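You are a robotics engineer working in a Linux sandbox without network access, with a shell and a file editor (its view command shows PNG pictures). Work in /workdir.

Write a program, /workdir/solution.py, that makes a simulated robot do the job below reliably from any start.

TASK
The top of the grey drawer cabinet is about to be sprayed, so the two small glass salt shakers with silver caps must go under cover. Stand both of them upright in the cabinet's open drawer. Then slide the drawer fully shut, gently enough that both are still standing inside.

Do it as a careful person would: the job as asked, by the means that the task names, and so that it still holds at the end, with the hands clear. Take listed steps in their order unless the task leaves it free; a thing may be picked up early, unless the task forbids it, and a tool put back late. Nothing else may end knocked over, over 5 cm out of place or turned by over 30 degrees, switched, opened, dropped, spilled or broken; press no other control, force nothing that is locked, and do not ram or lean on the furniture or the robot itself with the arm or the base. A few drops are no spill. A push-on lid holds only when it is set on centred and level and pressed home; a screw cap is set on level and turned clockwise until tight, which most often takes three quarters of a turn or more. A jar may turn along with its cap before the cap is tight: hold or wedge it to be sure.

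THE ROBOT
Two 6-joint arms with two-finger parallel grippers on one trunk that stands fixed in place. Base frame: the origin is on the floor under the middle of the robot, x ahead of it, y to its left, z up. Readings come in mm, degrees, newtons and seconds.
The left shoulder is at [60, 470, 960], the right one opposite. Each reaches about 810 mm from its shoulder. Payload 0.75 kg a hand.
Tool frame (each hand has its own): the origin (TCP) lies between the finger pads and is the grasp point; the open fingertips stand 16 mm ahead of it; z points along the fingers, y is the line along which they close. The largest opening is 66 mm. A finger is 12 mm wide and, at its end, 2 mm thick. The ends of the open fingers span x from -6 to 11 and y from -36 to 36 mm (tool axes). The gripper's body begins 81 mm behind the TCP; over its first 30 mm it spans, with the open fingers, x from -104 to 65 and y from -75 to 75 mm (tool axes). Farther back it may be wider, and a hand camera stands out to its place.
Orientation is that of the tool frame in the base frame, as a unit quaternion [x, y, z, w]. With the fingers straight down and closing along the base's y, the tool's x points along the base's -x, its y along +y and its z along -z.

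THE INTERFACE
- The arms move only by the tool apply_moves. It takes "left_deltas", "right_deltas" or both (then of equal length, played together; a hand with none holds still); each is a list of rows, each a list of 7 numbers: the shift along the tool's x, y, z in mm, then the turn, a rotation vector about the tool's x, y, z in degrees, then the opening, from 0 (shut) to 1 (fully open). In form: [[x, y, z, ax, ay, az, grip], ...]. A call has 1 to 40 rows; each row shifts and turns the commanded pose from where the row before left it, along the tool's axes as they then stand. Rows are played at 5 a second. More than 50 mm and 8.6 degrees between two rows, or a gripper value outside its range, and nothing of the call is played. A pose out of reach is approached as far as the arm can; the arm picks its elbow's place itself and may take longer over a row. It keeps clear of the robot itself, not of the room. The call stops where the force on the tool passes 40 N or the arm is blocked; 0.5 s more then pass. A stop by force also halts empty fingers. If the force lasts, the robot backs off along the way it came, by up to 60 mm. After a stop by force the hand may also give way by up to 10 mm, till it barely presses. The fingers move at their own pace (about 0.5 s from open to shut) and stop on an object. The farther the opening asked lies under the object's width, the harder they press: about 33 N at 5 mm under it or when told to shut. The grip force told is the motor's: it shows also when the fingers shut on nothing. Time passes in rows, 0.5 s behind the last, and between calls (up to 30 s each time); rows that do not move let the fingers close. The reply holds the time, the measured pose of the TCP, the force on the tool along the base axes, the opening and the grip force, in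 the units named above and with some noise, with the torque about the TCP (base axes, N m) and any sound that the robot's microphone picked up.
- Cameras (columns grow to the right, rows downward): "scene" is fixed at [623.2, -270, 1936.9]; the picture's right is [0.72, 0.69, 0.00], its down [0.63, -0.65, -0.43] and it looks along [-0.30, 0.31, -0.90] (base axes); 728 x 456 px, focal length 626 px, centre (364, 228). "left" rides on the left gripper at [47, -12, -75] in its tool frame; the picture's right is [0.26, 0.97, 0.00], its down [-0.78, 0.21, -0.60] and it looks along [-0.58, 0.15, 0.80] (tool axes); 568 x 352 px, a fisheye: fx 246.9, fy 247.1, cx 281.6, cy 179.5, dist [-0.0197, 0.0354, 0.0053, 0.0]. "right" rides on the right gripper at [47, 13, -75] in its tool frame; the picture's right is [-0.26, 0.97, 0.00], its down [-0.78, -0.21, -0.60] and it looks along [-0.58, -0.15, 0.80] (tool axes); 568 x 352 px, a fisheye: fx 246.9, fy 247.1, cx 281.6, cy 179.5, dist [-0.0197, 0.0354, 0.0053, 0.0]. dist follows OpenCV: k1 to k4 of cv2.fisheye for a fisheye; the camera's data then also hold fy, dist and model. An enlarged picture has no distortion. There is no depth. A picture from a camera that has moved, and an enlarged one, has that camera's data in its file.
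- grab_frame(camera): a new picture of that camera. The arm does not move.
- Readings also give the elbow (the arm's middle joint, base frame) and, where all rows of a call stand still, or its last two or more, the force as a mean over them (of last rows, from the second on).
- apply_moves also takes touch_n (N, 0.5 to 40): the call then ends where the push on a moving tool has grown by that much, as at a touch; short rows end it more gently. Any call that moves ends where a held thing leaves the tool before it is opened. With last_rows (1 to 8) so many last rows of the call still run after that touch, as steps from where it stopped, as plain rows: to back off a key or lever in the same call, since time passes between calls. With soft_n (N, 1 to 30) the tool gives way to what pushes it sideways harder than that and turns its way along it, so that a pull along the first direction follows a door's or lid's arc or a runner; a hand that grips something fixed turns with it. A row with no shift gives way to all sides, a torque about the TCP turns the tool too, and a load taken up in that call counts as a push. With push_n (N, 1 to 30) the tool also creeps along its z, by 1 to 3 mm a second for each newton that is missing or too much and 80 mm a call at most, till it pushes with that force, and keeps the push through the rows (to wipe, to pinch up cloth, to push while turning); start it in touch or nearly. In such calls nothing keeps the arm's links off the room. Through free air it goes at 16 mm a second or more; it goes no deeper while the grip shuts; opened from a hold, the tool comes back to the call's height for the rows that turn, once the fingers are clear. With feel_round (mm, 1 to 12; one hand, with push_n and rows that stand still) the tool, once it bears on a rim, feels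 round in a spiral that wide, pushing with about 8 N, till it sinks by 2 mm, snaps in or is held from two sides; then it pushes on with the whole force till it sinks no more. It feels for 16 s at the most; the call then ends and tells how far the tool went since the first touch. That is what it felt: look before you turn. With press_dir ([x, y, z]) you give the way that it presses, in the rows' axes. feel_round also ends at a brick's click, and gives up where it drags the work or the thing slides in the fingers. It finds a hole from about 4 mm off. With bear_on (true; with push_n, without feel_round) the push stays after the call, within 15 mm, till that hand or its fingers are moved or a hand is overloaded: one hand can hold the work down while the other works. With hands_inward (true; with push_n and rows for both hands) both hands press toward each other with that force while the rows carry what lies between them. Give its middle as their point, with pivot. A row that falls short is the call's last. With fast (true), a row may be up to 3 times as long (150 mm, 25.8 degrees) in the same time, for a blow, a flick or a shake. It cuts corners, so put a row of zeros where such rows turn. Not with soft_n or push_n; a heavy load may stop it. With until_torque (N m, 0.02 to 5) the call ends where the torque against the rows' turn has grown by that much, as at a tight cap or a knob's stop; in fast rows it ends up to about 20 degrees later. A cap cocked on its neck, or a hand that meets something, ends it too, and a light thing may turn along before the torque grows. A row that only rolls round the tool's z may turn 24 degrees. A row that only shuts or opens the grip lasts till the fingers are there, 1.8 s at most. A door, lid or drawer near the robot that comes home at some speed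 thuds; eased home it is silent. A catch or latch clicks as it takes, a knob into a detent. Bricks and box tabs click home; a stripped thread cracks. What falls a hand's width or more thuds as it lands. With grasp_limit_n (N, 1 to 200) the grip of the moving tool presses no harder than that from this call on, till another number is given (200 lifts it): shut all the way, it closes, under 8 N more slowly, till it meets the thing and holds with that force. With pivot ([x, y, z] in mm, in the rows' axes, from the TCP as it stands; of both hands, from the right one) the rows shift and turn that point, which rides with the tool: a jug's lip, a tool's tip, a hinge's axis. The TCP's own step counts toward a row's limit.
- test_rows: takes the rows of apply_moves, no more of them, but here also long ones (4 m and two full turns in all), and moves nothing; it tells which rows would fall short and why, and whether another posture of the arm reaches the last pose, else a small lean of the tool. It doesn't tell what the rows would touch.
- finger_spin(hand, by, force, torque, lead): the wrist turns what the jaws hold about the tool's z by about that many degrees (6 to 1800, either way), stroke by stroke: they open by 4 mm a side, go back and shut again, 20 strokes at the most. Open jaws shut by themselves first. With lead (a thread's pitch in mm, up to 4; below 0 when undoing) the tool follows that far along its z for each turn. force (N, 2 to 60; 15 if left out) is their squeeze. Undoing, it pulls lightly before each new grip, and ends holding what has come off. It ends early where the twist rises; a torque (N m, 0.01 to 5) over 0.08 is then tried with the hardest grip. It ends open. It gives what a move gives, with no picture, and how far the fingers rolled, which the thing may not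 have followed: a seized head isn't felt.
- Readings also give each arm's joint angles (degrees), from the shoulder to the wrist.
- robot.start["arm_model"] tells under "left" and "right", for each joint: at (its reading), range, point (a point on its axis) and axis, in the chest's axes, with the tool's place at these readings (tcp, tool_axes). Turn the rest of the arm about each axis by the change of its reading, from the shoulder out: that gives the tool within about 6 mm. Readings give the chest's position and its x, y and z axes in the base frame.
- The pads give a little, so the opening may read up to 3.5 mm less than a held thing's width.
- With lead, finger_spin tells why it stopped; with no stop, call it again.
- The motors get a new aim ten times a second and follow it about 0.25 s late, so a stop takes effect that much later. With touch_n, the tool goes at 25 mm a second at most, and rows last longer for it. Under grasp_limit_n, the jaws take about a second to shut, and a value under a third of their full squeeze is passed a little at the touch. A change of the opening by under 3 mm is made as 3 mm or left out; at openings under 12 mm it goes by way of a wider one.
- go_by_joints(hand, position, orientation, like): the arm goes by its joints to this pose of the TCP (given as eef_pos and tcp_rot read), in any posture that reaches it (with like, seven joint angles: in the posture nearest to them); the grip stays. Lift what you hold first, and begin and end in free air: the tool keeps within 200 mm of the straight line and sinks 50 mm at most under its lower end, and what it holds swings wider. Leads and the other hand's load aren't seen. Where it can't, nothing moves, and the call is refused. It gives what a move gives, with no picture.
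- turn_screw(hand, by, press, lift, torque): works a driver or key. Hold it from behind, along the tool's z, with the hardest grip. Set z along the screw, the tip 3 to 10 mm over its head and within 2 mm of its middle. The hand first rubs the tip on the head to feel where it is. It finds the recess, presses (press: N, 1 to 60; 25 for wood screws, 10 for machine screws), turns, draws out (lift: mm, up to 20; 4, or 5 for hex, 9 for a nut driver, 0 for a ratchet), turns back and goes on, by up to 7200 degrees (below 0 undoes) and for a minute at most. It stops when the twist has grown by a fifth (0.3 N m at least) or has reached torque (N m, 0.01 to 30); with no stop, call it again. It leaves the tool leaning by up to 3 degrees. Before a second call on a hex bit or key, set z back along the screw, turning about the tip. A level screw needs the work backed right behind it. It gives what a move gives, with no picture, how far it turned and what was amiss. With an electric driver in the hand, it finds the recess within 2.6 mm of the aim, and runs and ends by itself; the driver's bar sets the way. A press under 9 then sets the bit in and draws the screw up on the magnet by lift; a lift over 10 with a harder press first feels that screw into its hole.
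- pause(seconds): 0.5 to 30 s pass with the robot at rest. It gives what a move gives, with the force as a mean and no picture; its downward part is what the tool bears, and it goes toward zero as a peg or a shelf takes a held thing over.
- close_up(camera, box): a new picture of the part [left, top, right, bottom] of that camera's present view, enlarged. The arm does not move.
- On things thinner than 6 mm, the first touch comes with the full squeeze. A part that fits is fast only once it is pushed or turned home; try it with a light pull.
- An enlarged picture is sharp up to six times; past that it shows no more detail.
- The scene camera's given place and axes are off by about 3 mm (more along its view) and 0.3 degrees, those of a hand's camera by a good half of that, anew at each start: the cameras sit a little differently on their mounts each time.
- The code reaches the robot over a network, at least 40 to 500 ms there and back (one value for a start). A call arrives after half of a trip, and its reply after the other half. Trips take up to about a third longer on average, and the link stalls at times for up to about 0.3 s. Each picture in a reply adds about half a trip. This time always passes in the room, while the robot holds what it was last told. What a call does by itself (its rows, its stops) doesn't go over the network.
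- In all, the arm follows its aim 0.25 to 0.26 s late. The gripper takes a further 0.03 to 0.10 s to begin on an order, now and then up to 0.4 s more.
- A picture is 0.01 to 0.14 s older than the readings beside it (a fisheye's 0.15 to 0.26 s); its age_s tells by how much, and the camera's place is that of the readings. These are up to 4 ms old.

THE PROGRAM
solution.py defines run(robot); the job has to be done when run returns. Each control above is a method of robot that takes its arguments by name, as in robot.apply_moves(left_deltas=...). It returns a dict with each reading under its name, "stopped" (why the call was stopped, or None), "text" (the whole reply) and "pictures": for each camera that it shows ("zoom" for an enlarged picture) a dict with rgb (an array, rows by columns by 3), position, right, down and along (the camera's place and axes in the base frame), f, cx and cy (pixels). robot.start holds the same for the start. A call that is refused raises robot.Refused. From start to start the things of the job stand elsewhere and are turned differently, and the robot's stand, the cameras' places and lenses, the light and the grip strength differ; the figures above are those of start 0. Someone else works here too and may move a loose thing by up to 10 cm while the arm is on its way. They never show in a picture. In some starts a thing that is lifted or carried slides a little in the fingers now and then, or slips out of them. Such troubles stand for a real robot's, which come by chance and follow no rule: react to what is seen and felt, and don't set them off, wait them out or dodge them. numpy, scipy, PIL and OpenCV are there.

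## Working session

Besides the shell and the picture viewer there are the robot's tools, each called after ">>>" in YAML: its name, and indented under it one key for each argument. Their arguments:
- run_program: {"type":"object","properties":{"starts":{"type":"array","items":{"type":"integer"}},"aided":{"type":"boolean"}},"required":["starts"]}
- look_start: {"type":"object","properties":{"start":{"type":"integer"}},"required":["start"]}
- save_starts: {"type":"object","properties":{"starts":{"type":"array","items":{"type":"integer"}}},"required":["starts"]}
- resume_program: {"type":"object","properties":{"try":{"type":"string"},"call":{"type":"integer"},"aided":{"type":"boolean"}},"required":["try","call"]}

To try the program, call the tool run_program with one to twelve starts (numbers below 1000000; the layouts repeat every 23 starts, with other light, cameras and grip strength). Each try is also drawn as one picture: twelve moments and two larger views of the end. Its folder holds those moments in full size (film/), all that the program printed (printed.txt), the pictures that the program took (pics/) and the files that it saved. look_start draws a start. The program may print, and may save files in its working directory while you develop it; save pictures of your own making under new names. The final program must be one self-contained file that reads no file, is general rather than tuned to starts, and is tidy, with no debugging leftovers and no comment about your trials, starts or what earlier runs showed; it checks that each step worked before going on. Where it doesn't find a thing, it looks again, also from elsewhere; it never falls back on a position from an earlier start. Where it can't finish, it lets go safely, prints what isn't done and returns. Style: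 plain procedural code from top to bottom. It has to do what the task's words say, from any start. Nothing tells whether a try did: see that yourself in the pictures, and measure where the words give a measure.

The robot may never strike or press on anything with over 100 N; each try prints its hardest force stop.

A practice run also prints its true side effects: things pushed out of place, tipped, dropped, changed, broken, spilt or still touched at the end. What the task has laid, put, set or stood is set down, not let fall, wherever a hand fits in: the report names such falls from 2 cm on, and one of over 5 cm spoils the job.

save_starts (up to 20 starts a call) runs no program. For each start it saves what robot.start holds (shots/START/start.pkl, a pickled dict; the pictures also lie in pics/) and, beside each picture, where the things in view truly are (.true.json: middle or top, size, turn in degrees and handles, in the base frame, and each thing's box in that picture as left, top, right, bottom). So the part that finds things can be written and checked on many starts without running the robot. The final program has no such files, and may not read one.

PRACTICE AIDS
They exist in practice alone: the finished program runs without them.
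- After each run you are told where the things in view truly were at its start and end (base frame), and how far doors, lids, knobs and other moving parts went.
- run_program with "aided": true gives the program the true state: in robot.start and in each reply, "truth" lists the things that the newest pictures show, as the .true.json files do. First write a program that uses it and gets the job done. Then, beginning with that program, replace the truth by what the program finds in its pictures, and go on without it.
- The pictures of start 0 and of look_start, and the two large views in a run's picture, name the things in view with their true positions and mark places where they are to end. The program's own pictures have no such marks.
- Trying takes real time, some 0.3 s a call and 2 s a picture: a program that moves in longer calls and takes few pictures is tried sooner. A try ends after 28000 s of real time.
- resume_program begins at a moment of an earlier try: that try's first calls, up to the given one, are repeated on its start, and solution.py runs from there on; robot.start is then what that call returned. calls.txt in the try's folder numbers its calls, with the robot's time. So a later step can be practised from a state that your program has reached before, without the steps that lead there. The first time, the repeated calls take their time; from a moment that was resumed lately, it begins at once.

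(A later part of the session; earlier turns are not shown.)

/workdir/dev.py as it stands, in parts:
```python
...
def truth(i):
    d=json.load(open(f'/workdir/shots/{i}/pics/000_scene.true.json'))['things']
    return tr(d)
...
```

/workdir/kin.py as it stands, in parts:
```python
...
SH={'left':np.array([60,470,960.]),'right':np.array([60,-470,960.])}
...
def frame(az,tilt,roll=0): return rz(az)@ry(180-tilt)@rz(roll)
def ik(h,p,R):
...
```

View /workdir/v/a.png

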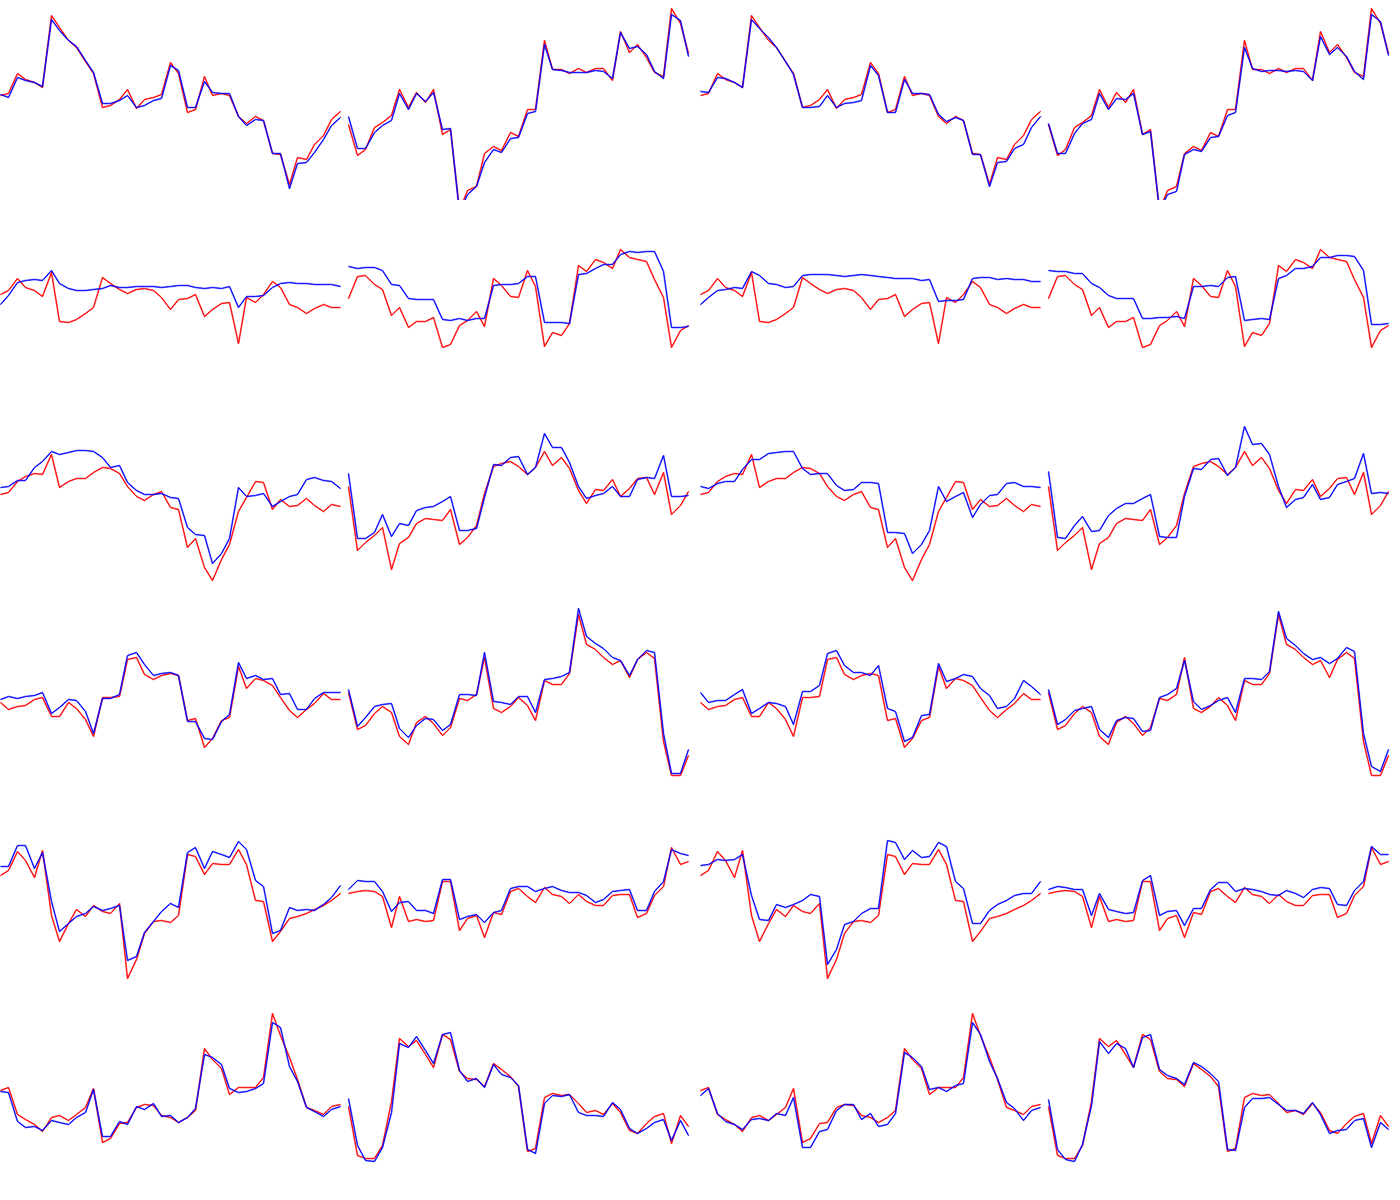

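```bash
cd /workdir; python3 -c "
from dev import *
np.set_printoptions(suppress=True,linewidth=170,precision=2)
for i in (13,31):
  L=pickle.load(open(f'runs/007_start{i}/log.pkl','rb'))
  c=np.array([l[0] for l in L]);m=np.array([l[1] for l in L])
  c[:,2]-=c[:,1]; m[:,2]-=m[:,1]
  for j in range(6):
    for seg in (slice(0,41),slice(41,82)):
        e=(m-c)[seg,j][1:]; dm=np.diff(m[seg,j]); 
        up=e[dm>.25]; dn=e[dm<-.25]
        print(i,j,'up %.2f+-%.2f dn %.2f+-%.2f'%(up.mean(),up.std(),dn.mean(),dn.std()), e.min().round(2),e.max().round(2), c[seg,j].mean().round())
print(np.c_[np.diff(c[:,1]),np.diff(m[:,1]),(m-c)[1:,1],np.diff(c[:,2]),np.diff(m[:,2]),(m-c)[1:,2]][40:70])
"
```

```text
13 0 up -0.28+-0.09 dn 0.05+-0.13 -0.45 0.29 -34.0
13 0 up -0.21+-0.13 dn 0.09+-0.16 -0.52 0.39 -43.0
13 1 up -0.14+-0.18 dn 1.99+-0.09 -0.58 2.12 32.0
13 1 up -0.40+-0.09 dn 1.46+-0.19 -0.5 1.71 17.0
13 2 up -0.41+-0.15 dn 0.15+-0.46 -1.14 1.15 53.0
13 2 up -0.50+-0.20 dn 0.36+-0.15 -0.92 0.7 85.0
13 3 up 0.17+-0.17 dn 0.31+-0.19 -0.18 0.92 -1.0
13 3 up 0.16+-0.18 dn 0.34+-0.13 -0.17 0.54 15.0
13 4 up 0.26+-0.34 dn 0.71+-0.25 -0.4 1.13 58.0
13 4 up 0.12+-0.26 dn 0.53+-0.24 -0.34 1.1 64.0
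13 5 up -0.13+-0.20 dn -0.06+-0.26 -0.53 0.47 1.0
13 5 up -0.18+-0.21 dn 0.01+-0.26 -0.6 0.57 -50.0
31 0 up -0.28+-0.10 dn 0.02+-0.08 -0.49 0.19 -34.0
31 0 up -0.25+-0.10 dn 0.00+-0.08 -0.37 0.18 -43.0
31 1 up -0.14+-0.33 dn 2.22+-0.07 -0.67 2.57 32.0
31 1 up -0.51+-0.10 dn 1.56+-0.17 -0.7 1.79 17.0
31 2 up -0.72+-0.27 dn -0.25+-0.37 -1.12 0.61 53.0
31 2 up -0.38+-0.17 dn 0.35+-0.25 -0.65 0.88 85.0
31 3 up 0.36+-0.20 dn 0.48+-0.18 -0.09 0.83 -1.0
31 3 up 0.14+-0.15 dn 0.35+-0.15 -0.19 0.79 15.0
31 4 up 0.49+-0.36 dn 0.87+-0.24 -0.43 1.18 58.0
31 4 up 0.26+-0.16 dn 0.68+-0.09 -0.07 0.85 64.0
31 5 up -0.16+-0.21 dn -0.01+-0.18 -0.51 0.25 1.0
31 5 up -0.19+-0.18 dn 0.01+-0.19 -0.54 0.34 -50.0
[[-14.45 -14.32   1.55  32.37  32.03  -0.71]
 [  1.24  -0.04   0.27  -4.76  -3.62   0.44]
 [  0.02  -0.01   0.24   0.41  -0.02   0.01]
 [ -0.46  -0.08   0.62   0.86   0.79  -0.07]
 [ -0.29  -0.     0.91   0.75   0.49  -0.32]
 [ -1.45  -0.57   1.79  -0.89  -0.28   0.28]
 [  0.46  -0.2    1.14   0.98   0.29  -0.4 ]
 [ -1.09  -0.49   1.73   1.4    1.31  -0.5 ]
 [  0.32  -0.15   1.26   0.48   0.55  -0.42]
 [  0.01   0.01   1.27   0.29   0.23  -0.48]
 [  0.19  -0.02   1.05  -0.3    0.02  -0.16]
 [ -1.63  -1.08   1.6    1.62   1.36  -0.42]
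 [  0.14   0.     1.46   0.42   0.25  -0.59]
 [  1.03   0.02   0.45  -2.97  -2.36   0.02]
 [  0.33   0.03   0.16   0.08  -0.09  -0.15]
 [  0.49   0.03  -0.31   0.2   -0.04  -0.39]
 [ -0.84  -0.07   0.46   2.62   2.35  -0.65]
 [  2.69   1.75  -0.47  -1.2   -0.21   0.33]
 [ -0.39  -0.01  -0.09   0.56  -0.    -0.23]
 [ -0.62   0.08   0.61   0.74   0.46  -0.51]
 [ -0.08  -0.05   0.65  -0.23   0.08  -0.19]
 [  1.53   0.49  -0.39  -1.98  -1.45   0.33]
 [ -0.92   0.02   0.55   1.31   0.43  -0.54]
 [ -3.33  -2.4    1.48   4.25   4.7   -0.09]
 [  0.76   0.04   0.76  -1.52  -1.06   0.37]
 [ -0.12   0.02   0.9    0.51   0.03  -0.11]
 [  0.62  -0.03   0.25  -1.19  -0.57   0.5 ]
 [  3.24   2.29  -0.7   -4.46  -4.08   0.88]
 [ -0.33   0.18  -0.19  -0.4   -1.3   -0.02]
 [  0.66   0.37  -0.48   0.13   0.08  -0.07]]
```

```bash
cd /workdir; cat > plan_test.py <<'EOF'
from dev import *; from kin import *
import itertools
def block(xs,ys,zs,step=12):
    ax=[np.linspace(lo,hi,int(np.ceil((hi-lo)/step))+1) for lo,hi in (xs,ys,zs)]
    P=np.stack(np.meshgrid(*ax,indexing='ij'),-1).reshape(-1,3)
    on=sum((P[:,i]==ax[i][0])|(P[:,i]==ax[i][-1]) for i in range(3))
    return P[on>=2]
def hand_points(opening,side=1):
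    P=[]
    for z in np.arange(16,-73,-8):
        t=min(1,(16-z)/64)
        for s in (-1,1):
            for x in (-4-25*t,8+21*t):
                for y in (0,2+21*t): P.append([x,s*(opening/2+y),z])
    return np.vstack([P,block((-18,22),(-77,77),(-106,-79)),block((43,65),(-12*side-13,-12*side+13),(-92,-70)),block((-112,-60),(-25,25),(-137,-92),20),block((-38,28),(-30,30),(-220,-106),30)])
BOX=np.array([[[233,-341,0],[555,341,900]],[[33,-104,750],[47,104,871]],[[47,-93,750],[57,93,858]],[[47,87,750],[330,93,858]],[[47,-93,750],[330,-87,858]],[[-6,-72,813],[33,72,827]],[[194,147,813],[233,291,827]],[[194,-291,813],[233,-147,827]]],float)
def dist(P,B):
    d=np.maximum(B[:,0]-P[...,None,:],P[...,None,:]-B[:,1])
    return (np.linalg.norm(np.maximum(d,0),axis=-1)+np.minimum(d.max(-1),0)).min(-1)
H=hand_points(46)
def clear(a,b,az,tilt,other=None):
    R=frame(az,tilt); P=H@R.T+[a,b,822]
    c=dist(P,BOX).min()
    c=min(c,233-a-20,87-abs(b)-20,a-57-20)
    if other is not None:
        B=np.linalg.norm(np.c_[np.maximum(np.hypot(*(P[:,:2]-other).T)-18,0),np.maximum(P[:,2]-837,0)],axis=1).min()
        c=min(c,B,np.hypot(a-other[0],b-other[1])-40)
    return c
for tilt in (0,15,25,30,35,40,45):
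    res=[(clear(a,b,az,tilt),a,b,az) for a in range(95,200,10) for b in range(0,51,10) for az in range(-90,91,15)]
    res.sort(reverse=True); print(tilt,[(round(r[0]),)+r[1:] for r in res[:3]], 'deep corner', [(round(r[0]),)+r[1:] for r in res if r[1]>=185 and r[2]>=40][:2])
    for o in ((190,-42),(190,-20)):
        res=[(clear(a,b,az,tilt,np.array(o)),a,b,az) for a in range(95,200,10) for b in range(-20,51,10) for az in range(-90,91,15)]
        res.sort(reverse=True); print('   2nd',o,[(round(r[0]),)+r[1:] for r in res[:3]])
for i in range(23):
    h,R,S=truth(i); out=[]
    for s in S:
        o=[]
        for hand in ('left','right'):
            d=s-SH[hand]; az=np.degrees(np.arctan2(d[1],d[0]))
            ok=[t for t in range(0,75,5) if ik(hand,np.array([s[0],s[1],958+25]),frame(az,t))[1]<590]
            o.append(ok[0] if ok else None)
        out.append(o)
    print(i,h[:2],out)
EOF
python3 plan_test.py 2>/dev/null
```

```text
0 [(25, 125, 30, 90), (25, 125, 30, -90), (25, 125, 20, 90)] deep corner [(5, 195, 40, 0), (5, 185, 40, 0)]
   2nd (190, -42) [(25, 125, 30, 90), (25, 125, 30, -90), (25, 125, 20, 90)]
   2nd (190, -20) [(24, 125, 30, -90), (23, 125, 30, 90), (22, 135, 20, -60)]
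15 [(33, 165, 10, 15), (32, 165, 0, 15), (32, 175, 0, 0)] deep corner [(5, 185, 40, 30), (4, 195, 40, 15)]
   2nd (190, -42) [(23, 145, 20, 30), (22, 145, 20, 45), (22, 135, 40, 75)]
   2nd (190, -20) [(22, 125, 40, 90), (18, 135, 30, 60), (18, 145, 30, 45)]
25 [(28, 175, 20, 30), (28, 165, 20, 30), (28, 185, 0, 0)] deep corner [(9, 195, 40, 30), (9, 185, 40, 30)]
   2nd (190, -42) [(20, 155, 20, 30), (18, 155, 30, 45), (18, 165, 30, 30)]
   2nd (190, -20) [(17, 135, 50, 90), (15, 145, 30, 45), (13, 145, 40, 45)]
30 [(24, 175, 20, 30), (24, 185, 20, 30), (24, 165, 30, 45)] deep corner [(10, 185, 40, 45), (10, 195, 40, 30)]
   2nd (190, -42) [(20, 165, 30, 30), (17, 185, 30, 15), (17, 175, 30, 15)]
   2nd (190, -20) [(14, 155, 40, 45), (13, 135, 50, 90), (11, 145, 50, 90)]
35 [(24, 175, 30, 45), (22, 185, 30, 30), (22, 175, 30, 30)] deep corner [(15, 185, 40, 45), (12, 195, 40, 30)]
   2nd (190, -42) [(16, 185, 30, 15), (16, 165, 30, 30), (16, 165, 20, 30)]
   2nd (190, -20) [(12, 165, 40, 30), (9, 155, 40, 45), (9, 155, 30, 45)]
40 [(20, 185, 40, 45), (19, 185, 30, 30), (19, 175, 30, 30)] deep corner [(20, 185, 40, 45), (14, 195, 40, 30)]
   2nd (190, -42) [(15, 175, 30, 30), (14, 175, 40, 30), (14, 185, 40, 30)]
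   2nd (190, -20) [(13, 165, 40, 30), (9, 165, 50, 45), (9, 185, 40, 15)]
45 [(19, 185, 40, 45), (15, 185, 30, 30), (15, 185, 40, 30)] deep corner [(19, 185, 40, 45), (15, 185, 40, 30)]
   2nd (190, -42) [(15, 175, 40, 30), (15, 175, 30, 30), (14, 185, 40, 30)]
   2nd (190, -20) [(8, 165, 40, 30), (7, 175, 40, 30), (6, 165, 30, 30)]
0 [240. 100.] [[50, 20], [30, 45]]
1 [240. 150.] [[30, 25], [40, None]]
2 [240. 200.] [[10, None], [35, None]]
3 [240. 150.] [[0, None], [35, None]]
4 [ 240. -100.] [[None, 5], [None, 40]]
5 [276. -64.] [[None, 0], [None, 0]]
6 [240. 200.] [[30, 45], [25, 65]]
7 [276. -64.] [[None, 0], [None, 5]]
8 [240. 200.] [[5, None], [10, None]]
9 [240. 200.] [[35, None], [0, None]]
10 [240. 200.] [[30, 40], [30, None]]
11 [240. 100.] [[30, 25], [30, 65]]
12 [276. -64.] [[None, 0], [None, 0]]
13 [240. 250.] [[25, 40], [25, None]]
14 [240. 100.] [[None, 20], [35, None]]
15 [276. -64.] [[None, 0], [None, 0]]
16 [290. 200.] [[35, 45], [10, None]]
17 [276. -64.] [[None, 0], [None, 10]]
18 [276. -64.] [[None, 0], [None, 0]]
19 [240. 250.] [[5, None], [5, None]]
20 [276. -64.] [[None, 0], [None, 15]]
21 [240. 200.] [[0, 65], [25, None]]
22 [276. -64.] [[None, 0], [None, 5]]
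```

```bash
cd /workdir; cat > harness.py <<'EOF'


# ---- development harness (not part of the final program) ----
import pickle as _pk, time as _tm
_run = run
class _Rec:
    def __init__(s, robot):
        s._r = robot; s.start = robot.start; s.Refused = robot.Refused; s.log = [('start', {}, robot.start, '')]; s.tag = ''
    def __getattr__(s, name):
        f = getattr(s._r, name)
        def g(**kw):
            import inspect
            r = f(**kw)
            s.log.append((name, kw, r, '/'.join(x.function for x in inspect.stack()[1:7][::-1])))
            if r.get('stopped'): print('   [stop]', len(s.log)-1, name, r['stopped'])
            return r
        return g
def run(robot):
    rec = _Rec(robot)
    try:
        _run(rec)
    finally:
        _pk.dump(rec.log, open('log.pkl', 'wb'))
        print('cpu', round(_tm.process_time(), 1))
EOF
cat > motion.py <<'EOF'
import numpy as np
import cv2
from scipy.spatial.transform import Rotation

UP = np.array([0.0, 0.0, 1.0])
SHOULDER = {"left": np.array([60.0, 470.0, 960.0]), "right": np.array([60.0, -470.0, 960.0])}
UPPER_ARM, FOREARM, HAND_LENGTH = 305.9, 300.0, 200.0
LAG_RISING = np.array([-0.25, -0.35, -0.5, 0.2, 0.3, -0.17])
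LAG_FALLING = np.array([0.05, 1.7, 0.3, 0.35, 0.7, 0.0])
TOP_Z, FLOOR_Z, RIM_Z, PLATE_Z = 900.0, 764.0, 858.0, 871.0
GRIP_HEIGHT = 55.0


def turn_z(deg):
    c, s = np.cos(np.radians(deg)), np.sin(np.radians(deg))
    return np.array([[c, -s, 0], [s, c, 0], [0, 0, 1]])


def turn_y(deg):
    c, s = np.cos(np.radians(deg)), np.sin(np.radians(deg))
    return np.array([[c, 0, s], [0, 1, 0], [-s, 0, c]])


def tool_axes(heading, tilt):
    return turn_z(heading) @ turn_y(180 - tilt)


def bearing(v):
    return np.degrees(np.arctan2(v[1], v[0]))


def joints_for(hand, p, axes):
    wrist = p - HAND_LENGTH * axes[:, 2] - SHOULDER[hand]
    d = np.linalg.norm(wrist)
    inner = np.arccos(np.clip((UPPER_ARM**2 + d * d - FOREARM**2) / (2 * UPPER_ARM * d), -1, 1))
    elbow = np.degrees(np.arccos(np.clip((d * d - UPPER_ARM**2 - FOREARM**2) / (2 * UPPER_ARM * FOREARM), -1, 1)))
    shoulder = np.degrees(np.arccos(wrist[2] / d) - inner)
    m = (turn_z(bearing(wrist)) @ turn_y(shoulder + elbow)).T @ axes
    pitch = np.degrees(np.arccos(np.clip(m[2, 2], -1, 1)))
    return np.array([bearing(wrist), shoulder, elbow, bearing(m[:, 2]), pitch, bearing([-m[2, 0], m[2, 1]])])


def pose_for(hand, q):
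    upper = turn_z(q[0]) @ turn_y(q[1])
    fore = upper @ turn_y(q[2])
    axes = fore @ turn_z(q[3]) @ turn_y(q[4]) @ turn_z(q[5])
    return SHOULDER[hand] + UPPER_ARM * upper[:, 2] + FOREARM * fore[:, 2] + HAND_LENGTH * axes[:, 2], axes


def ease(hand, p, axes):
    q = joints_for(hand, p, axes)
    return min(2 * (q[2] - 24), 145 - q[2], q[4] - 10, 122 - q[4], 130 - abs(q[3]), 165 - abs(q[5]))


def new_arm(robot, hand):
    arm = {"hand": hand, "grip": 1.0, "lag": np.array([LAG_RISING, LAG_FALLING])}
    take_reading(arm, robot.start)
    arm["aim"] = arm["q"].copy()
    return arm


def take_reading(arm, reply):
    hand = arm["hand"]
    arm["p"] = np.array(reply[hand + "_eef_pos"], float)
    arm["axes"] = Rotation.from_quat(reply[hand + "_tcp_rot"]).as_matrix()
    arm["q"] = joints_for(hand, arm["p"], arm["axes"])
    arm["width"] = reply[hand + "_grip_width"]
    arm["force"] = np.array(reply[hand + "_contact_force"], float)


def play(robot, arm, path, rest=1, **options):
    """Run a path of joint angles, leading each joint by its frictional lag."""
    hand = arm["hand"]
    p, axes = pose_for(hand, arm["aim"])
    aim, before, rows = arm["aim"].copy(), arm["q"].copy(), []
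    sense = np.zeros(6)
    for q in path:
        moving = np.abs(q - before) > 0.06
        sense = np.where(moving, np.sign(q - before), sense)
        aim = np.where(moving, q - np.where(sense > 0, arm["lag"][0], arm["lag"][1]), aim)
        before = np.where(moving, q, before)
        p1, axes1 = pose_for(hand, aim)
        turn = Rotation.from_matrix(axes.T @ axes1).as_rotvec()
        n = int(max(np.linalg.norm(p1 - p) / 48, np.degrees(np.linalg.norm(turn)) / 8.3)) + 1
        shift = (p1 - p) / n
        for _ in range(n):
            rows.append([*(axes.T @ shift), *np.degrees(turn / n), arm["grip"]])
            axes = axes @ Rotation.from_rotvec(turn / n).as_matrix()
        p, axes = p1, axes1
    rows += [[0, 0, 0, 0, 0, 0, arm["grip"]]] * rest
    for i in range(0, len(rows), 40):
        reply = robot.apply_moves(**{hand + "_deltas": np.array(rows[i:i + 40], float).tolist()}, **options)
        if reply["stopped"]:
            break
    take_reading(arm, reply)
    lag = arm["q"] - aim
    if reply["stopped"]:
        arm["aim"] = arm["q"] - np.where(sense > 0, arm["lag"][0], arm["lag"][1])
    else:
        arm["aim"] = aim
        arm["lag"][0] = np.where(sense > 0, np.clip(lag, LAG_RISING - 1.5, LAG_RISING + 1.5), arm["lag"][0])
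        arm["lag"][1] = np.where(sense < 0, np.clip(lag, LAG_FALLING - 1.5, LAG_FALLING + 1.5), arm["lag"][1])
    return reply


def line(hand, p0, axes0, p1, axes1, step):
    turn = Rotation.from_matrix(axes0.T @ axes1).as_rotvec()
    n = int(max(np.linalg.norm(p1 - p0) / step, np.degrees(np.linalg.norm(turn)) / (step / 4))) + 1
    return [joints_for(hand, p0 + t * (p1 - p0), axes0 @ Rotation.from_rotvec(t * turn).as_matrix())
            for t in np.arange(1, n + 1) / n]


def move(robot, arm, p, axes, step=20, **options):
    return play(robot, arm, line(arm["hand"], arm["p"], arm["axes"], p, axes, step), **options)


def settle(robot, arm, p, axes, within=1.5, step=20):
    for k in range(5):
        move(robot, arm, p, axes, step)
        print('   settle', k, (arm['p'] - p).round(1), arm['force'])
        if np.linalg.norm(arm["p"] - p) < within:
            break


def swing(robot, arm, *goals):
    path, q = [], arm["q"]
    for goal in goals:
        n = int(np.abs(goal - q).max() / 4.5) + 1
        path += [q + (goal - q) * t for t in np.arange(1, n + 1) / n]
        q = goal
    return play(robot, arm, path)


def set_grip(robot, arm, opening, **options):
    arm["grip"] = opening / 66.0
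    return play(robot, arm, [], rest=3, **options)


def tucked(hand, heading):
    return joints_for(hand, SHOULDER[hand] + turn_z(heading) @ [190, 0, 170], tool_axes(heading, 10))


def block(xs, ys, zs, step=12):
    ticks = [np.linspace(lo, hi, int(np.ceil((hi - lo) / step)) + 1) for lo, hi in (xs, ys, zs)]
    points = np.stack(np.meshgrid(*ticks, indexing="ij"), -1).reshape(-1, 3)
    faces = sum((points[:, i] == ticks[i][0]) | (points[:, i] == ticks[i][-1]) for i in range(3))
    return points[faces >= 2]


def hand_outline(hand, opening):
    fingers = []
    for z in range(16, -73, -8):
        t = min(1, (16 - z) / 64)
        fingers += [[x, side * (opening / 2 + y), z]
                    for side in (-1, 1) for x in (-4 - 25 * t, 8 + 21 * t) for y in (0, 2 + 21 * t)]
    y = -12 if hand == "left" else 13
    return np.vstack([fingers, block((-18, 22), (-77, 77), (-106, -79)), block((43, 65), (y - 13, y + 13), (-92, -70)),
                      block((-112, -60), (-25, 25), (-137, -92), 25)])


BOXES = np.array([[[233, -341, 0], [555, 341, 900]], [[33, -104, 750], [47, 104, 871]], [[47, -93, 750], [57, 93, 858]],
                  [[47, 87, 750], [330, 93, 858]], [[47, -93, 750], [330, -87, 858]]], float)


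def box_gap(points):
    d = np.maximum(BOXES[:, 0] - points[..., None, :], points[..., None, :] - BOXES[:, 1])
    return (np.linalg.norm(np.maximum(d, 0), axis=-1) + np.minimum(d.max(-1), 0)).min((-1, -2))


def shaker_gap(points, foot):
    side = np.hypot(points[..., 0] - foot[0], points[..., 1] - foot[1]) - 18
    return np.hypot(np.maximum(side, 0), np.maximum(points[..., 2] - foot[2] - 73, 0)).min(-1)


def pick_options(hand, foot, others, tilt):
    best = (-99, 0)
    grasp = foot + GRIP_HEIGHT * UP
    radial = bearing(foot - SHOULDER[hand])
    outline = hand_outline(hand, 66)
    for off in (0, -15, 15, -30, 30, -45, 45, -60, 60):
        axes = tool_axes(radial + off, tilt)
        room = min(ease(hand, grasp + d, axes) for d in (0, 30 * UP, -70 * axes[:, 2]))
        points = np.vstack([outline @ axes.T + grasp - back * axes[:, 2] for back in (0, 30)])
        gap = min([shaker_gap(points, o) for o in others] + [99])
        best = max(best, (min(room * 0.6, gap, 25) - abs(off) * 0.05, radial + off))
    return best


def place_options(hand, cab, stored, tilt, more):
    origin, yaw = cab["origin"], cab["yaw"]
    frame = turn_z(yaw)
    outline = hand_outline(hand, 46)
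    spots = np.array([[a, b, FLOOR_Z] for a in range(105, 196, 10) for b in range(-45, 46, 9)], float)
    if more:
        spots = spots[(spots[:, 0] >= 175) & (np.abs(spots[:, 1]) >= 36)]
    best = (-99, None, 0)
    for off in range(-90, 91, 15):
        points = (outline @ tool_axes(off, tilt).T + GRIP_HEIGHT * UP) + spots[:, None]
        gap = np.minimum(box_gap(points), np.minimum(213 - spots[:, 0], 67 - np.abs(spots[:, 1])))
        for other in stored:
            o = frame.T @ (other - origin)
            gap = np.minimum(gap, np.minimum(shaker_gap(points, o), np.linalg.norm(spots - o, axis=1) - 40))
        axes = tool_axes(yaw + off, tilt)
        for i in np.argsort(-gap)[:6]:
            foot = origin + frame @ spots[i]
            room = min(ease(hand, foot + h * UP, axes) for h in (GRIP_HEIGHT, GRIP_HEIGHT + 180))
            score = min(gap[i], room * 0.6, 25) + 0.02 * min(room, 60)
            if score > best[0]:
                best = (score, foot, yaw + off)
    return best


def plan(cab, standing, stored):
    best = {"score": -999}
    for hand in ("left", "right"):
        for tilt in range(20, 51, 5):
            picks = [(pick_options(hand, f, [o for o in standing if o is not f], tilt), i) for i, f in enumerate(standing)]
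            (s1, heading), i = max(picks)
            if s1 < 0:
                continue
            s2, goal, heading2 = place_options(hand, cab, stored, tilt, len(standing) > 1)
            score = min(s1, s2) + 0.1 * (s1 + s2)
            if score > best["score"]:
                best = dict(score=score, s1=s1, s2=s2, hand=hand, tilt=tilt, foot=standing[i], heading=heading, goal=goal, goal_heading=heading2, i=i)
    return best
EOF
cat > aided.py <<'EOF'


def run(robot):
    arms = {h: new_arm(robot, h) for h in ("left", "right")}
    for h, arm in arms.items():
        swing(robot, arm, tucked(h, arm["q"][0]), tucked(h, 0))
    r = robot.grab_frame(camera="scene")
    T = r['truth']
    dr = [t for t in T if t['name'] == 'tart tins drawer'][0]
    cab = dict(origin=np.array([*dr['handles'][0][:2], 0.]), yaw=bearing(-np.array(dr['axis'])))
    stored = []
    def feet(T): return [np.array([*t['centre'][:2], 900.]) for t in T if t['name'] == 'salt shaker' and t['centre'][2] > 900]
    for k in range(2):
        standing = feet(robot.grab_frame(camera="scene")['truth'])
        if not standing: break
        pl = plan(cab, standing, stored)
        print({k: np.round(v, 1) if k != 'hand' else v for k, v in pl.items()})
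        h = pl['hand']; arm = arms[h]
        axes = tool_axes(pl['heading'], pl['tilt'])
        grasp = pl['foot'] + GRIP_HEIGHT * UP
        look = grasp - 80 * axes[:, 2]
        q = joints_for(h, look, axes)
        set_grip(robot, arm, 66)
        swing(robot, arm, tucked(h, q[0]), q)
        for back in (80, 40):
            settle(robot, arm, grasp - back * axes[:, 2], axes, within=3)
            r = robot.grab_frame(camera=h)
            robot.close_up(camera=h, box=[170, 40, 400, 270])
            f = min(feet(r['truth']), key=lambda f: np.linalg.norm(f - grasp))
            grasp = f + GRIP_HEIGHT * UP
        settle(robot, arm, grasp, axes, step=8)
        robot.grab_frame(camera=h)
        set_grip(robot, arm, 0)
        print('width', arm['width'])
        r = robot.grab_frame(camera=h)
        print([t for t in r['truth'] if t['name'] == 'salt shaker'])
        z0 = arm['p'][2]
        move(robot, arm, arm['p'] + 45 * UP - 15 * turn_z(pl['heading'])[:, 0], axes, step=10)
        r = robot.grab_frame(camera=h)
        print('lifted', arm['width'], arm['p'], [(t['centre'], t['tilt']) for t in r['truth'] if t['name'] == 'salt shaker'])
        axes2 = tool_axes(pl['goal_heading'], pl['tilt'])
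        down = pl['goal'] + (z0 - TOP_Z) * UP
        move(robot, arm, down + 181 * UP, axes2, step=16)
        robot.grab_frame(camera=h)
        settle(robot, arm, down + 110 * UP, axes2, within=3, step=12)
        r = robot.grab_frame(camera=h)
        print('above', arm['width'], arm['p'], [(t['centre'], t['tilt']) for t in r['truth'] if t['name'] == 'salt shaker'])
        move(robot, arm, down + 15 * UP, axes2, step=10)
        for dz in (9, 3, -3, -9):
            lag = arm['lag'].copy()
            move(robot, arm, down + dz * UP, axes2, step=3)
            arm['lag'] = lag
            r = robot.grab_frame(camera=h)
            print('down', dz, (arm['p'] - down).round(1), arm['force'], arm['width'], [(t['centre'], t['tilt']) for t in r['truth'] if t['name'] == 'salt shaker' and t['centre'][2] < 900])
        set_grip(robot, arm, 46)
        robot.grab_frame(camera=h)
        move(robot, arm, down + 40 * UP, axes2, step=8)
        robot.grab_frame(camera=h)
        move(robot, arm, down + 200 * UP, axes2, step=20)
        robot.grab_frame(camera=h)
        swing(robot, arm, tucked(h, arm['q'][0]), tucked(h, 0))
        stored.append(pl['goal'])
    r = robot.grab_frame(camera="scene")
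    frame = turn_z(cab['yaw'])
    opts = []
    for h in arms:
        for tilt in (30, 35, 40, 45):
            for off in (0, -15, 15):
                axes = tool_axes(cab['yaw'] + off, tilt)
                opts.append((min(min(ease(h, cab['origin'] + frame @ [a, 0, z], axes) for a, z in ((0, 862), (240, 862), (0, 940))), 40) - 0.2 * abs(off) - 0.2 * abs(tilt - 35), h, tilt, off))
    s, h, tilt, off = max(opts); print(s, h, tilt, off)
    arm = arms[h]; axes = tool_axes(cab['yaw'] + off, tilt)
    def tip(a, z): return cab['origin'] + frame @ [a, 0, z] - 16 * axes[:, 2]
    set_grip(robot, arm, 20)
    q = joints_for(h, tip(5, 960), axes)
    swing(robot, arm, tucked(h, q[0]), q)
    robot.grab_frame(camera=h)
    settle(robot, arm, tip(10, 850), axes, within=3, step=12)
    robot.grab_frame(camera=h)
    for a, step in ((40, 4), (120, 8), (200, 8), (220, 3), (230, 2), (236, 2), (242, 2), (248, 2)):
        lag = arm['lag'].copy()
        r = move(robot, arm, tip(a, 850), axes, step=step)
        arm['lag'] = lag
        snd = [l for l in r['text'].split('\n') if 'sound' in l]
        r = robot.grab_frame(camera=h)
        print('push', a, (frame.T @ (arm['p'] + 16 * axes[:, 2] - cab['origin'])).round(1), (frame.T @ arm['force']).round(1), [t['now'] for t in r['truth'] if t['name'] == 'tart tins drawer'], snd)
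    move(robot, arm, tip(170, 860), axes, step=10)
    move(robot, arm, tip(130, 960), axes)
    robot.grab_frame(camera=h)
    swing(robot, arm, tucked(h, arm['q'][0]), tucked(h, 0))
    robot.grab_frame(camera="scene")
EOF
cat motion.py aided.py harness.py > solution.py
cat > t1.py <<'EOF'
from dev import *; from motion import *
import time
for i in range(23):
    o,R,S=truth(i); cab=dict(origin=o,yaw=bearing(R[:,0])); st=[np.array([s[0],s[1],900.]) for s in S]; stored=[]
    t=time.time(); out=''
    for k in range(2):
        pl=plan(cab,st,stored); st.pop(pl['i']); stored.append(pl['goal'])
        out+=' | %s t%d s1 %.0f s2 %.0f hd %.0f goal %s %.0f'%(pl['hand'][0],pl['tilt'],pl['s1'],pl['s2'],pl['heading'],(R.T@(pl['goal']-o))[:2].round(),pl['goal_heading']-cab['yaw'])
    print(i,out,round(time.time()-t,1))
EOF
python3 t1.py
```

```text
0  | l t45 s1 20 s2 19 hd -11 goal [185.  36.] 30 | l t50 s1 10 s2 7 hd -49 goal [175. -45.] -30 2.0
1  | l t35 s1 22 s2 23 hd -48 goal [175.  36.] 45 | l t40 s1 14 s2 9 hd -21 goal [145. -45.] -90 0.9
2  | l t35 s1 23 s2 23 hd 15 goal [175.  36.] 45 | l t35 s1 15 s2 13 hd -28 goal [185. -27.] 0 1.0
3  | l t35 s1 23 s2 23 hd 15 goal [175.  36.] 45 | l t40 s1 19 s2 9 hd -28 goal [145. -45.] -90 1.0
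4  | r t45 s1 23 s2 19 hd 76 goal [185. -36.] -30 | r t40 s1 14 s2 9 hd 25 goal [145.  45.] 90 0.8
5  | r t45 s1 22 s2 19 hd 70 goal [185.  36.] 30 | r t20 s1 24 s2 17 hd 54 goal [155. -27.] -30 1.5
6  | l t45 s1 23 s2 19 hd -82 goal [185.  36.] 30 | l t35 s1 22 s2 13 hd -43 goal [195. -27.] 0 1.8
7  | r t45 s1 23 s2 19 hd 67 goal [185.  36.] 30 | r t20 s1 23 s2 17 hd 45 goal [155. -27.] -30 2.0
8  | l t35 s1 23 s2 23 hd 14 goal [175.  36.] 45 | l t20 s1 25 s2 17 hd -22 goal [135. -45.] -90 1.5
9  | l t35 s1 23 s2 23 hd 13 goal [175.  36.] 45 | l t35 s1 14 s2 13 hd -28 goal [185. -27.] 0 1.2
10  | l t35 s1 22 s2 23 hd -44 goal [175.  36.] 45 | l t35 s1 19 s2 13 hd -23 goal [185. -27.] 0 1.2
11  | l t45 s1 21 s2 19 hd -67 goal [185.  36.] 30 | l t35 s1 23 s2 14 hd -62 goal [195. -27.] 0 2.8
12  | r t45 s1 22 s2 19 hd 88 goal [185.  36.] 30 | r t20 s1 25 s2 17 hd 9 goal [155. -27.] -30 1.6
13  | l t35 s1 24 s2 23 hd -14 goal [175.  36.] 45 | l t30 s1 20 s2 13 hd -22 goal [135. -45.] -90 1.4
14  | l t40 s1 19 s2 18 hd -29 goal [185.  36.] 30 | r t35 s1 24 s2 5 hd 65 goal [155.   0.] 45 1.8
15  | r t45 s1 22 s2 19 hd 72 goal [185.  36.] 30 | r t20 s1 25 s2 17 hd 28 goal [155. -27.] -30 1.7
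16  | l t35 s1 23 s2 23 hd 11 goal [175.  36.] 45 | l t40 s1 18 s2 9 hd -43 goal [145. -45.] -90 1.7
17  | r t45 s1 23 s2 19 hd 60 goal [185.  36.] 30 | r t20 s1 24 s2 17 hd 46 goal [155. -27.] -30 1.6
18  | r t45 s1 22 s2 19 hd 73 goal [185.  36.] 30 | r t20 s1 24 s2 17 hd 29 goal [155. -27.] -30 1.5
19  | l t35 s1 23 s2 23 hd 10 goal [175.  36.] 45 | l t20 s1 25 s2 17 hd -25 goal [135. -45.] -90 1.6
20  | r t45 s1 22 s2 19 hd 85 goal [185.  36.] 30 | r t20 s1 18 s2 17 hd 23 goal [155. -27.] -30 1.6
21  | l t35 s1 23 s2 23 hd 9 goal [175.  36.] 45 | l t30 s1 23 s2 13 hd -20 goal [185. -27.] 0 1.3
22  | r t45 s1 22 s2 19 hd 72 goal [185.  36.] 30 | r t20 s1 25 s2 17 hd 13 goal [155. -27.] -30 1.7
```

>>> run_program:
  starts: [2,5]
  aided: true

```text
start 2: the program ran to its end; ended at 160 s after 111 calls; force stops 2, the hardest at 40 N; side effects: none; picture: runs/008_start2/film.png
truly, at the start (base frame, mm): salt shaker middle [558.0, 180.0, 936.0], turned -103.0 degrees; tart tins drawer inside top [432.0, 200.0, 764.0], turned -90.0 degrees; salt shaker middle [640.0, 158.0, 936.0], turned 139.0 degrees; tart tins drawer middle [378.0, 200.0, 796.0], slid to 200.0 (shut 0.0, open 228.0); dariole mold middle [554.0, 24.0, 791.0], turned 26.0 degrees; dariole mold middle [551.0, -63.0, 791.0], turned -75.0 degrees; sponge middle [640.0, 20.0, 916.0]; dariole molds drawer middle [578.0, -19.0, 796.0], slid to 0.0 (shut 0.0, open 228.0); tart tin middle [619.0, 397.0, 910.0], turned -91.0 degrees
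truly, at the end (base frame, mm): salt shaker middle [618.0, 237.0, 800.0], turned -72.0 degrees; tart tins drawer inside top [633.0, 200.0, 764.0], turned -90.0 degrees; salt shaker middle [632.0, 175.0, 800.0], turned 168.0 degrees; tart tins drawer middle [578.0, 200.0, 796.0], slid to -0.0 (shut 0.0, open 228.0); tart tin middle [619.0, 397.0, 910.0], turned -91.0 degrees
truly, parts that move: tart tins drawer slides from 0 (shut) to 228 (open) mm: 200 at the start, -0 to 200 on the way, -0 at the end; dariole molds drawer slides from 0 (shut) to 228 (open) mm: 0 at the start, 0 to 0 on the way, 0 at the end; nozzles drawer slides from 0 (shut) to 228 (open) mm: 0 at the start, 0 to 0 on the way, 0 at the end; napkin rings drawer slides from 0 (shut) to 228 (open) mm: 0 at the start, 0 to 0 on the way, 0 at the end; descaler spray trigger turns from 0 (shut) to 24 (open) degrees: -0 at the start, -0 to -0 on the way, -0 at the end; egg cups drawer slides from 0 (shut) to 228 (open) mm: 0 at the start, 0 to 0 on the way, 0 at the end; pourers drawer slides from 0 (shut) to 228 (open) mm: 0 at the start, 0 to 0 on the way, 0 at the end; measuring cups drawer slides from 0 (shut) to 228 (open) mm: 0 at the start, 0 to 0 on the way, 0 at the end
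]), 'heading': np.float64(-28.3), 'goal': array([425., 173., 764.]), 'goal_heading': np.float64(0.0), 'i': np.int64(0)}
   settle 0 [ 3.7 -1.3  1.1] [ 9.7 -5.5  7.4]
   settle 1 [ 0.3  0.3 -4.5] [10.7 -5.9  3.3]
   settle 2 [ 0.   0.3 -5.2] [17.1 -9.8  6.5]
   settle 3 [-0.1  0.1 -5. ] [ 1.5 -0.5 -5.3]
   settle 4 [ 0.1 -0.6 -4.3] [ 6.3 -2.5 -5.2]
   settle 0 [-2.4  0.1 -0.1] [-21.   11.4  -3.5]
   settle 0 [-0.7 -2.8 -1.5] [-23.4  12.3  -2.7]
   settle 1 [ 0.  -2.1 -1.2] [ 27.5 -15.    2.5]
   settle 2 [ 0.1 -0.6 -1.6] [ 27.1 -15.5   2. ]
   settle 3 [0.3 0.5 0.7] [ 27.8 -13.9   1.5]
width 31.9
[{'name': 'salt shaker', 'centre': [418.0, 237.0, 800.0], 'size': [40.0, 40.0, 73.0], 'yaw': -72.0, 'tilt': 0, 'foot_top_z': [763.0, 836.0]}, {'name': 'salt shaker', 'centre': [641.0, 160.0, 937.0], 'size': [40.0, 40.0, 73.0], 'yaw': 140.0, 'tilt': 0, 'foot_top_z': [900.0, 973.0]}]
lifted 31.9 [ 625.2  164.9 1001.5] [([418.0, 237.0, 800.0], 0), ([626.0, 166.0, 983.0], 0)]
   settle 0 [ 0.3 -4.5  6.4] [ 0.7 -2.7  5.8]
   settle 1 [-0.4  0.6 -0.5] [ 0.2 -0.4  3.6]
above 31.9 [424.6 173.6 929.3] [([418.0, 237.0, 800.0], 0), ([427.0, 177.0, 912.0], 1)]
down 9 [1.3 0.8 8.6] [ 2.5 -3.8  4.3] 31.9 [([418.0, 237.0, 800.0], 0), ([429.0, 177.0, 812.0], 1)]
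down 3 [1.3 1.  3.1] [ 2.5 -3.5  4.2] 31.9 [([418.0, 237.0, 800.0], 0), ([430.0, 177.0, 806.0], 1)]
down -3 [ 1.   0.5 -2.8] [ 1.6 -2.8  5.7] 31.9 [([418.0, 237.0, 800.0], 0), ([430.0, 177.0, 800.0], 1)]
down -9 [ 2.8 -1.1 -3.3] [ 1.1 -2.  10.7] 31.9 [([418.0, 237.0, 800.0], 0), ([431.0, 175.0, 800.0], 0)]
24.53881720425386 left 35 15
   settle 0 [-2.1 -0.7  1. ] [-0.8 -2.2  5.1]
push 40 [ 3.770e+01 -6.000e-01  8.496e+02] [-8.1 11.7  3.7] [187.1] []
push 120 [117.   -1.7 849.3] [-10.7  10.4   4.2] [108.6] []
push 200 [197.8  -2.6 848.4] [-12.8  10.3   2.6] [28.0] []
push 220 [217.3  -2.6 848.6] [-13.6   9.3   1.2] [9.2] []
push 230 [226.7  -3.  848.7] [-14.3   7.1   4.4] [-0.0] []
push 236 [227.4  -3.9 848.2] [-32.7  18.4   7.7] [-0.0] []
   [stop] 103 apply_moves stopped in row 9 (left hand): the force on the tool passed its limit at 40 N (the readings are from after the stop); the commanded pose is now the measured one
push 242 [226.7  -6.1 847. ] [-3.4  2.8  0.3] [-0.0] []
   [stop] 105 apply_moves stopped in row 13 (left hand): the force on the tool passed its limit at 40 N (the readings are from after the stop); the commanded pose is now the measured one
push 248 [226.9  -6.5 846.6] [-4.4  5.3 -0.9] [-0.0] []
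cpu 2.7

start 5: the program ran to its end; ended at 225 s after 136 calls; force stops 0; side effects: none; picture: runs/008_start5/film.png
truly, at the start (base frame, mm): salt shaker middle [536.0, -385.0, 936.0], turned 176.0 degrees; tart tins drawer inside top [412.0, -200.0, 764.0], turned -135.0 degrees; salt shaker middle [457.0, -296.0, 936.0], turned 125.0 degrees; tart tins drawer middle [374.0, -161.0, 796.0], slid to 200.0 (shut 0.0, open 228.0); descaler spray trigger middle [404.0, -643.0, 1102.0], turned to -0.0 degrees (shut 0.0, open 24.0); sponge middle [431.0, -474.0, 916.0]; descaler spray bottle middle [432.0, -615.0, 1028.0], turned 45.0 degrees; dariole molds drawer middle [360.0, -458.0, 796.0], slid to 0.0 (shut 0.0, open 228.0)
truly, at the end (base frame, mm): salt shaker middle [600.0, -332.0, 800.0], turned 89.0 degrees; salt shaker middle [525.0, -358.0, 800.0], turned 12.0 degrees; tart tins drawer middle [512.0, -300.0, 796.0], slid to 4.2 (shut 0.0, open 228.0); descaler spray trigger middle [404.0, -643.0, 1102.0], turned to -0.0 degrees (shut 0.0, open 24.0); descaler spray bottle middle [432.0, -615.0, 1028.0], turned 45.0 degrees; sponge middle [431.0, -474.0, 916.0]; dariole molds drawer middle [360.0, -458.0, 796.0], slid to 0.0 (shut 0.0, open 228.0)
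truly, parts that move: tart tins drawer slides from 0 (shut) to 228 (open) mm: 200 at the start, 4.2 to 200.3 on the way, 4.2 at the end; descaler spray trigger turns from 0 (shut) to 24 (open) degrees: -0 at the start, -0 to -0 on the way, -0 at the end; dariole molds drawer slides from 0 (shut) to 228 (open) mm: 0 at the start, 0 to 0 on the way, 0 at the end; napkin rings drawer slides from 0 (shut) to 228 (open) mm: 0 at the start, 0 to 0 on the way, 0 at the end; egg cups drawer slides from 0 (shut) to 228 (open) mm: 0 at the start, 0 to 0 on the way, 0 at the end; nozzles drawer slides from 0 (shut) to 228 (open) mm: 0 at the start, 0 to 0 on the way, 0 at the end; pourers drawer slides from 0 (shut) to 228 (open) mm: 0 at the start, 0 to 0 on the way, 0 at the end; measuring cups drawer slides from 0 (shut) to 228 (open) mm: 0 at the start, 0 to 0 on the way, 0 at the end
le 1 [ 1.7 -6.4  4.4] [0.6 1.3 4. ]
   settle 2 [ 1.7 -7.4  2. ] [1.4 0.6 6.7]
   settle 3 [ 2.  -6.4  0.4] [ 3.8 -1.   6.5]
   settle 4 [ 1.7 -5.8  4.1] [-10.7  -4.6  -6.2]
   settle 0 [ 3.8 -7.8  1.6] [ 1.5 -0.4  5.9]
   settle 1 [ 3.4 -7.3 -0.6] [2.4 0.8 5.8]
   settle 2 [-0.2 -7.4 -4.9] [4.5 2.7 4.9]
   settle 3 [ 2.8 -7.5 -1. ] [-8.  -2.2 -6.2]
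   settle 4 [ 4.1 -7.2 -0.3] [3.4 0.2 5.4]
   settle 0 [ 4.2 -8.3  1.4] [0.8 0.  5.1]
   settle 1 [ 2.9 -7.2  0.1] [ 2.  -0.2  5.9]
   settle 2 [ 2.  -6.9 -0.9] [1.4 0.3 5.7]
   settle 3 [  3.8 -10.7  -1.8] [2.9 1.5 6.4]
   settle 4 [ 3.4 -6.4 -0.6] [-10.2  -5.5  -3.7]
width 30.9
[{'name': 'salt shaker', 'centre': [462.0, -193.0, 800.0], 'size': [40.0, 40.0, 73.0], 'yaw': 89.0, 'tilt': 0, 'foot_top_z': [763.0, 836.0]}, {'name': 'salt shaker', 'centre': [422.0, -271.0, 937.0], 'size': [40.0, 40.0, 73.0], 'yaw': 149.0, 'tilt': 0, 'foot_top_z': [900.0, 973.0]}]
lifted 30.9 [ 410.9 -289.3 1002.8] [([462.0, -193.0, 800.0], 0), ([413.0, -287.0, 985.0], 0)]
   settle 0 [  7.  -13.8   0.3] [1.2 3.1 4.7]
   settle 1 [12.2 -6.   2.4] [-8.8 -9.7 -1.4]
   settle 2 [ 8.2 -4.4 -0.6] [ 7.4  8.  -1.9]
   settle 3 [ 6.8 -6.1 -0.3] [ 7.8  9.1 -4.2]
   settle 4 [ 6.1 -7.   0.6] [ 2.5  2.6 -8.6]
above 30.9 [ 372.6 -199.7  929.4] [([462.0, -193.0, 800.0], 0), ([369.0, -211.0, 909.0], 4)]
down 9 [ 12.8 -11.3  10.3] [-4.5 -6.3  2.1] 30.9 [([462.0, -193.0, 800.0], 0), ([376.0, -216.0, 809.0], 3)]
down 3 [ 13.3 -12.    5.4] [-2.6 -2.9  3.5] 30.9 [([462.0, -193.0, 800.0], 0), ([377.0, -216.0, 804.0], 3)]
down -3 [ 18.6 -14.9   2.1] [ 1.8 -1.5  9.6] 30.9 [([462.0, -193.0, 800.0], 0), ([383.0, -220.0, 801.0], 2)]
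down -9 [ 23.  -14.5   2. ] [ 1.6 -2.8 13.6] 30.9 [([462.0, -193.0, 800.0], 0), ([387.0, -219.0, 800.0], 1)]
35.98320418826013 right 30 15
   settle 0 [16.3 -5.8 15.8] [-4.1  2.9 24.5]
   settle 1 [16.  -4.7 -9.8] [ -2.9 -10.2   2.1]
   settle 2 [ 9.1 -3.6 -9. ] [ 4.3 10.6 -6.7]
   settle 3 [10.9 -1.3  5.2] [ 1.8 10.7 -3.5]
   settle 4 [11.4 -1.   5.1] [-1.1 -7.6  2.4]
push 40 [ 45.2   3.3 854.3] [-10.7  14.8  -3.4] [174.3] []
push 120 [124.6   4.1 858.8] [-7.2 11.9 -5.4] [95.2] []
push 200 [206.4   7.2 866.2] [-5.  11.8 -4.5] [13.9] []
push 220 [219.2   9.4 868.9] [-12.4  -1.5   9.9] [4.3] []
push 230 [219.4   9.7 868.9] [-20.4  -1.1  13.2] [4.2] []
push 236 [219.2  10.3 870.5] [-25.6  -6.4  14.3] [4.2] []
push 242 [219.2  10.8 871. ] [-29.4  -1.7  15.5] [4.2] []
push 248 [219.   11.1 872.1] [-34.3  -8.1  16.2] [4.2] []
cpu 3.4
```

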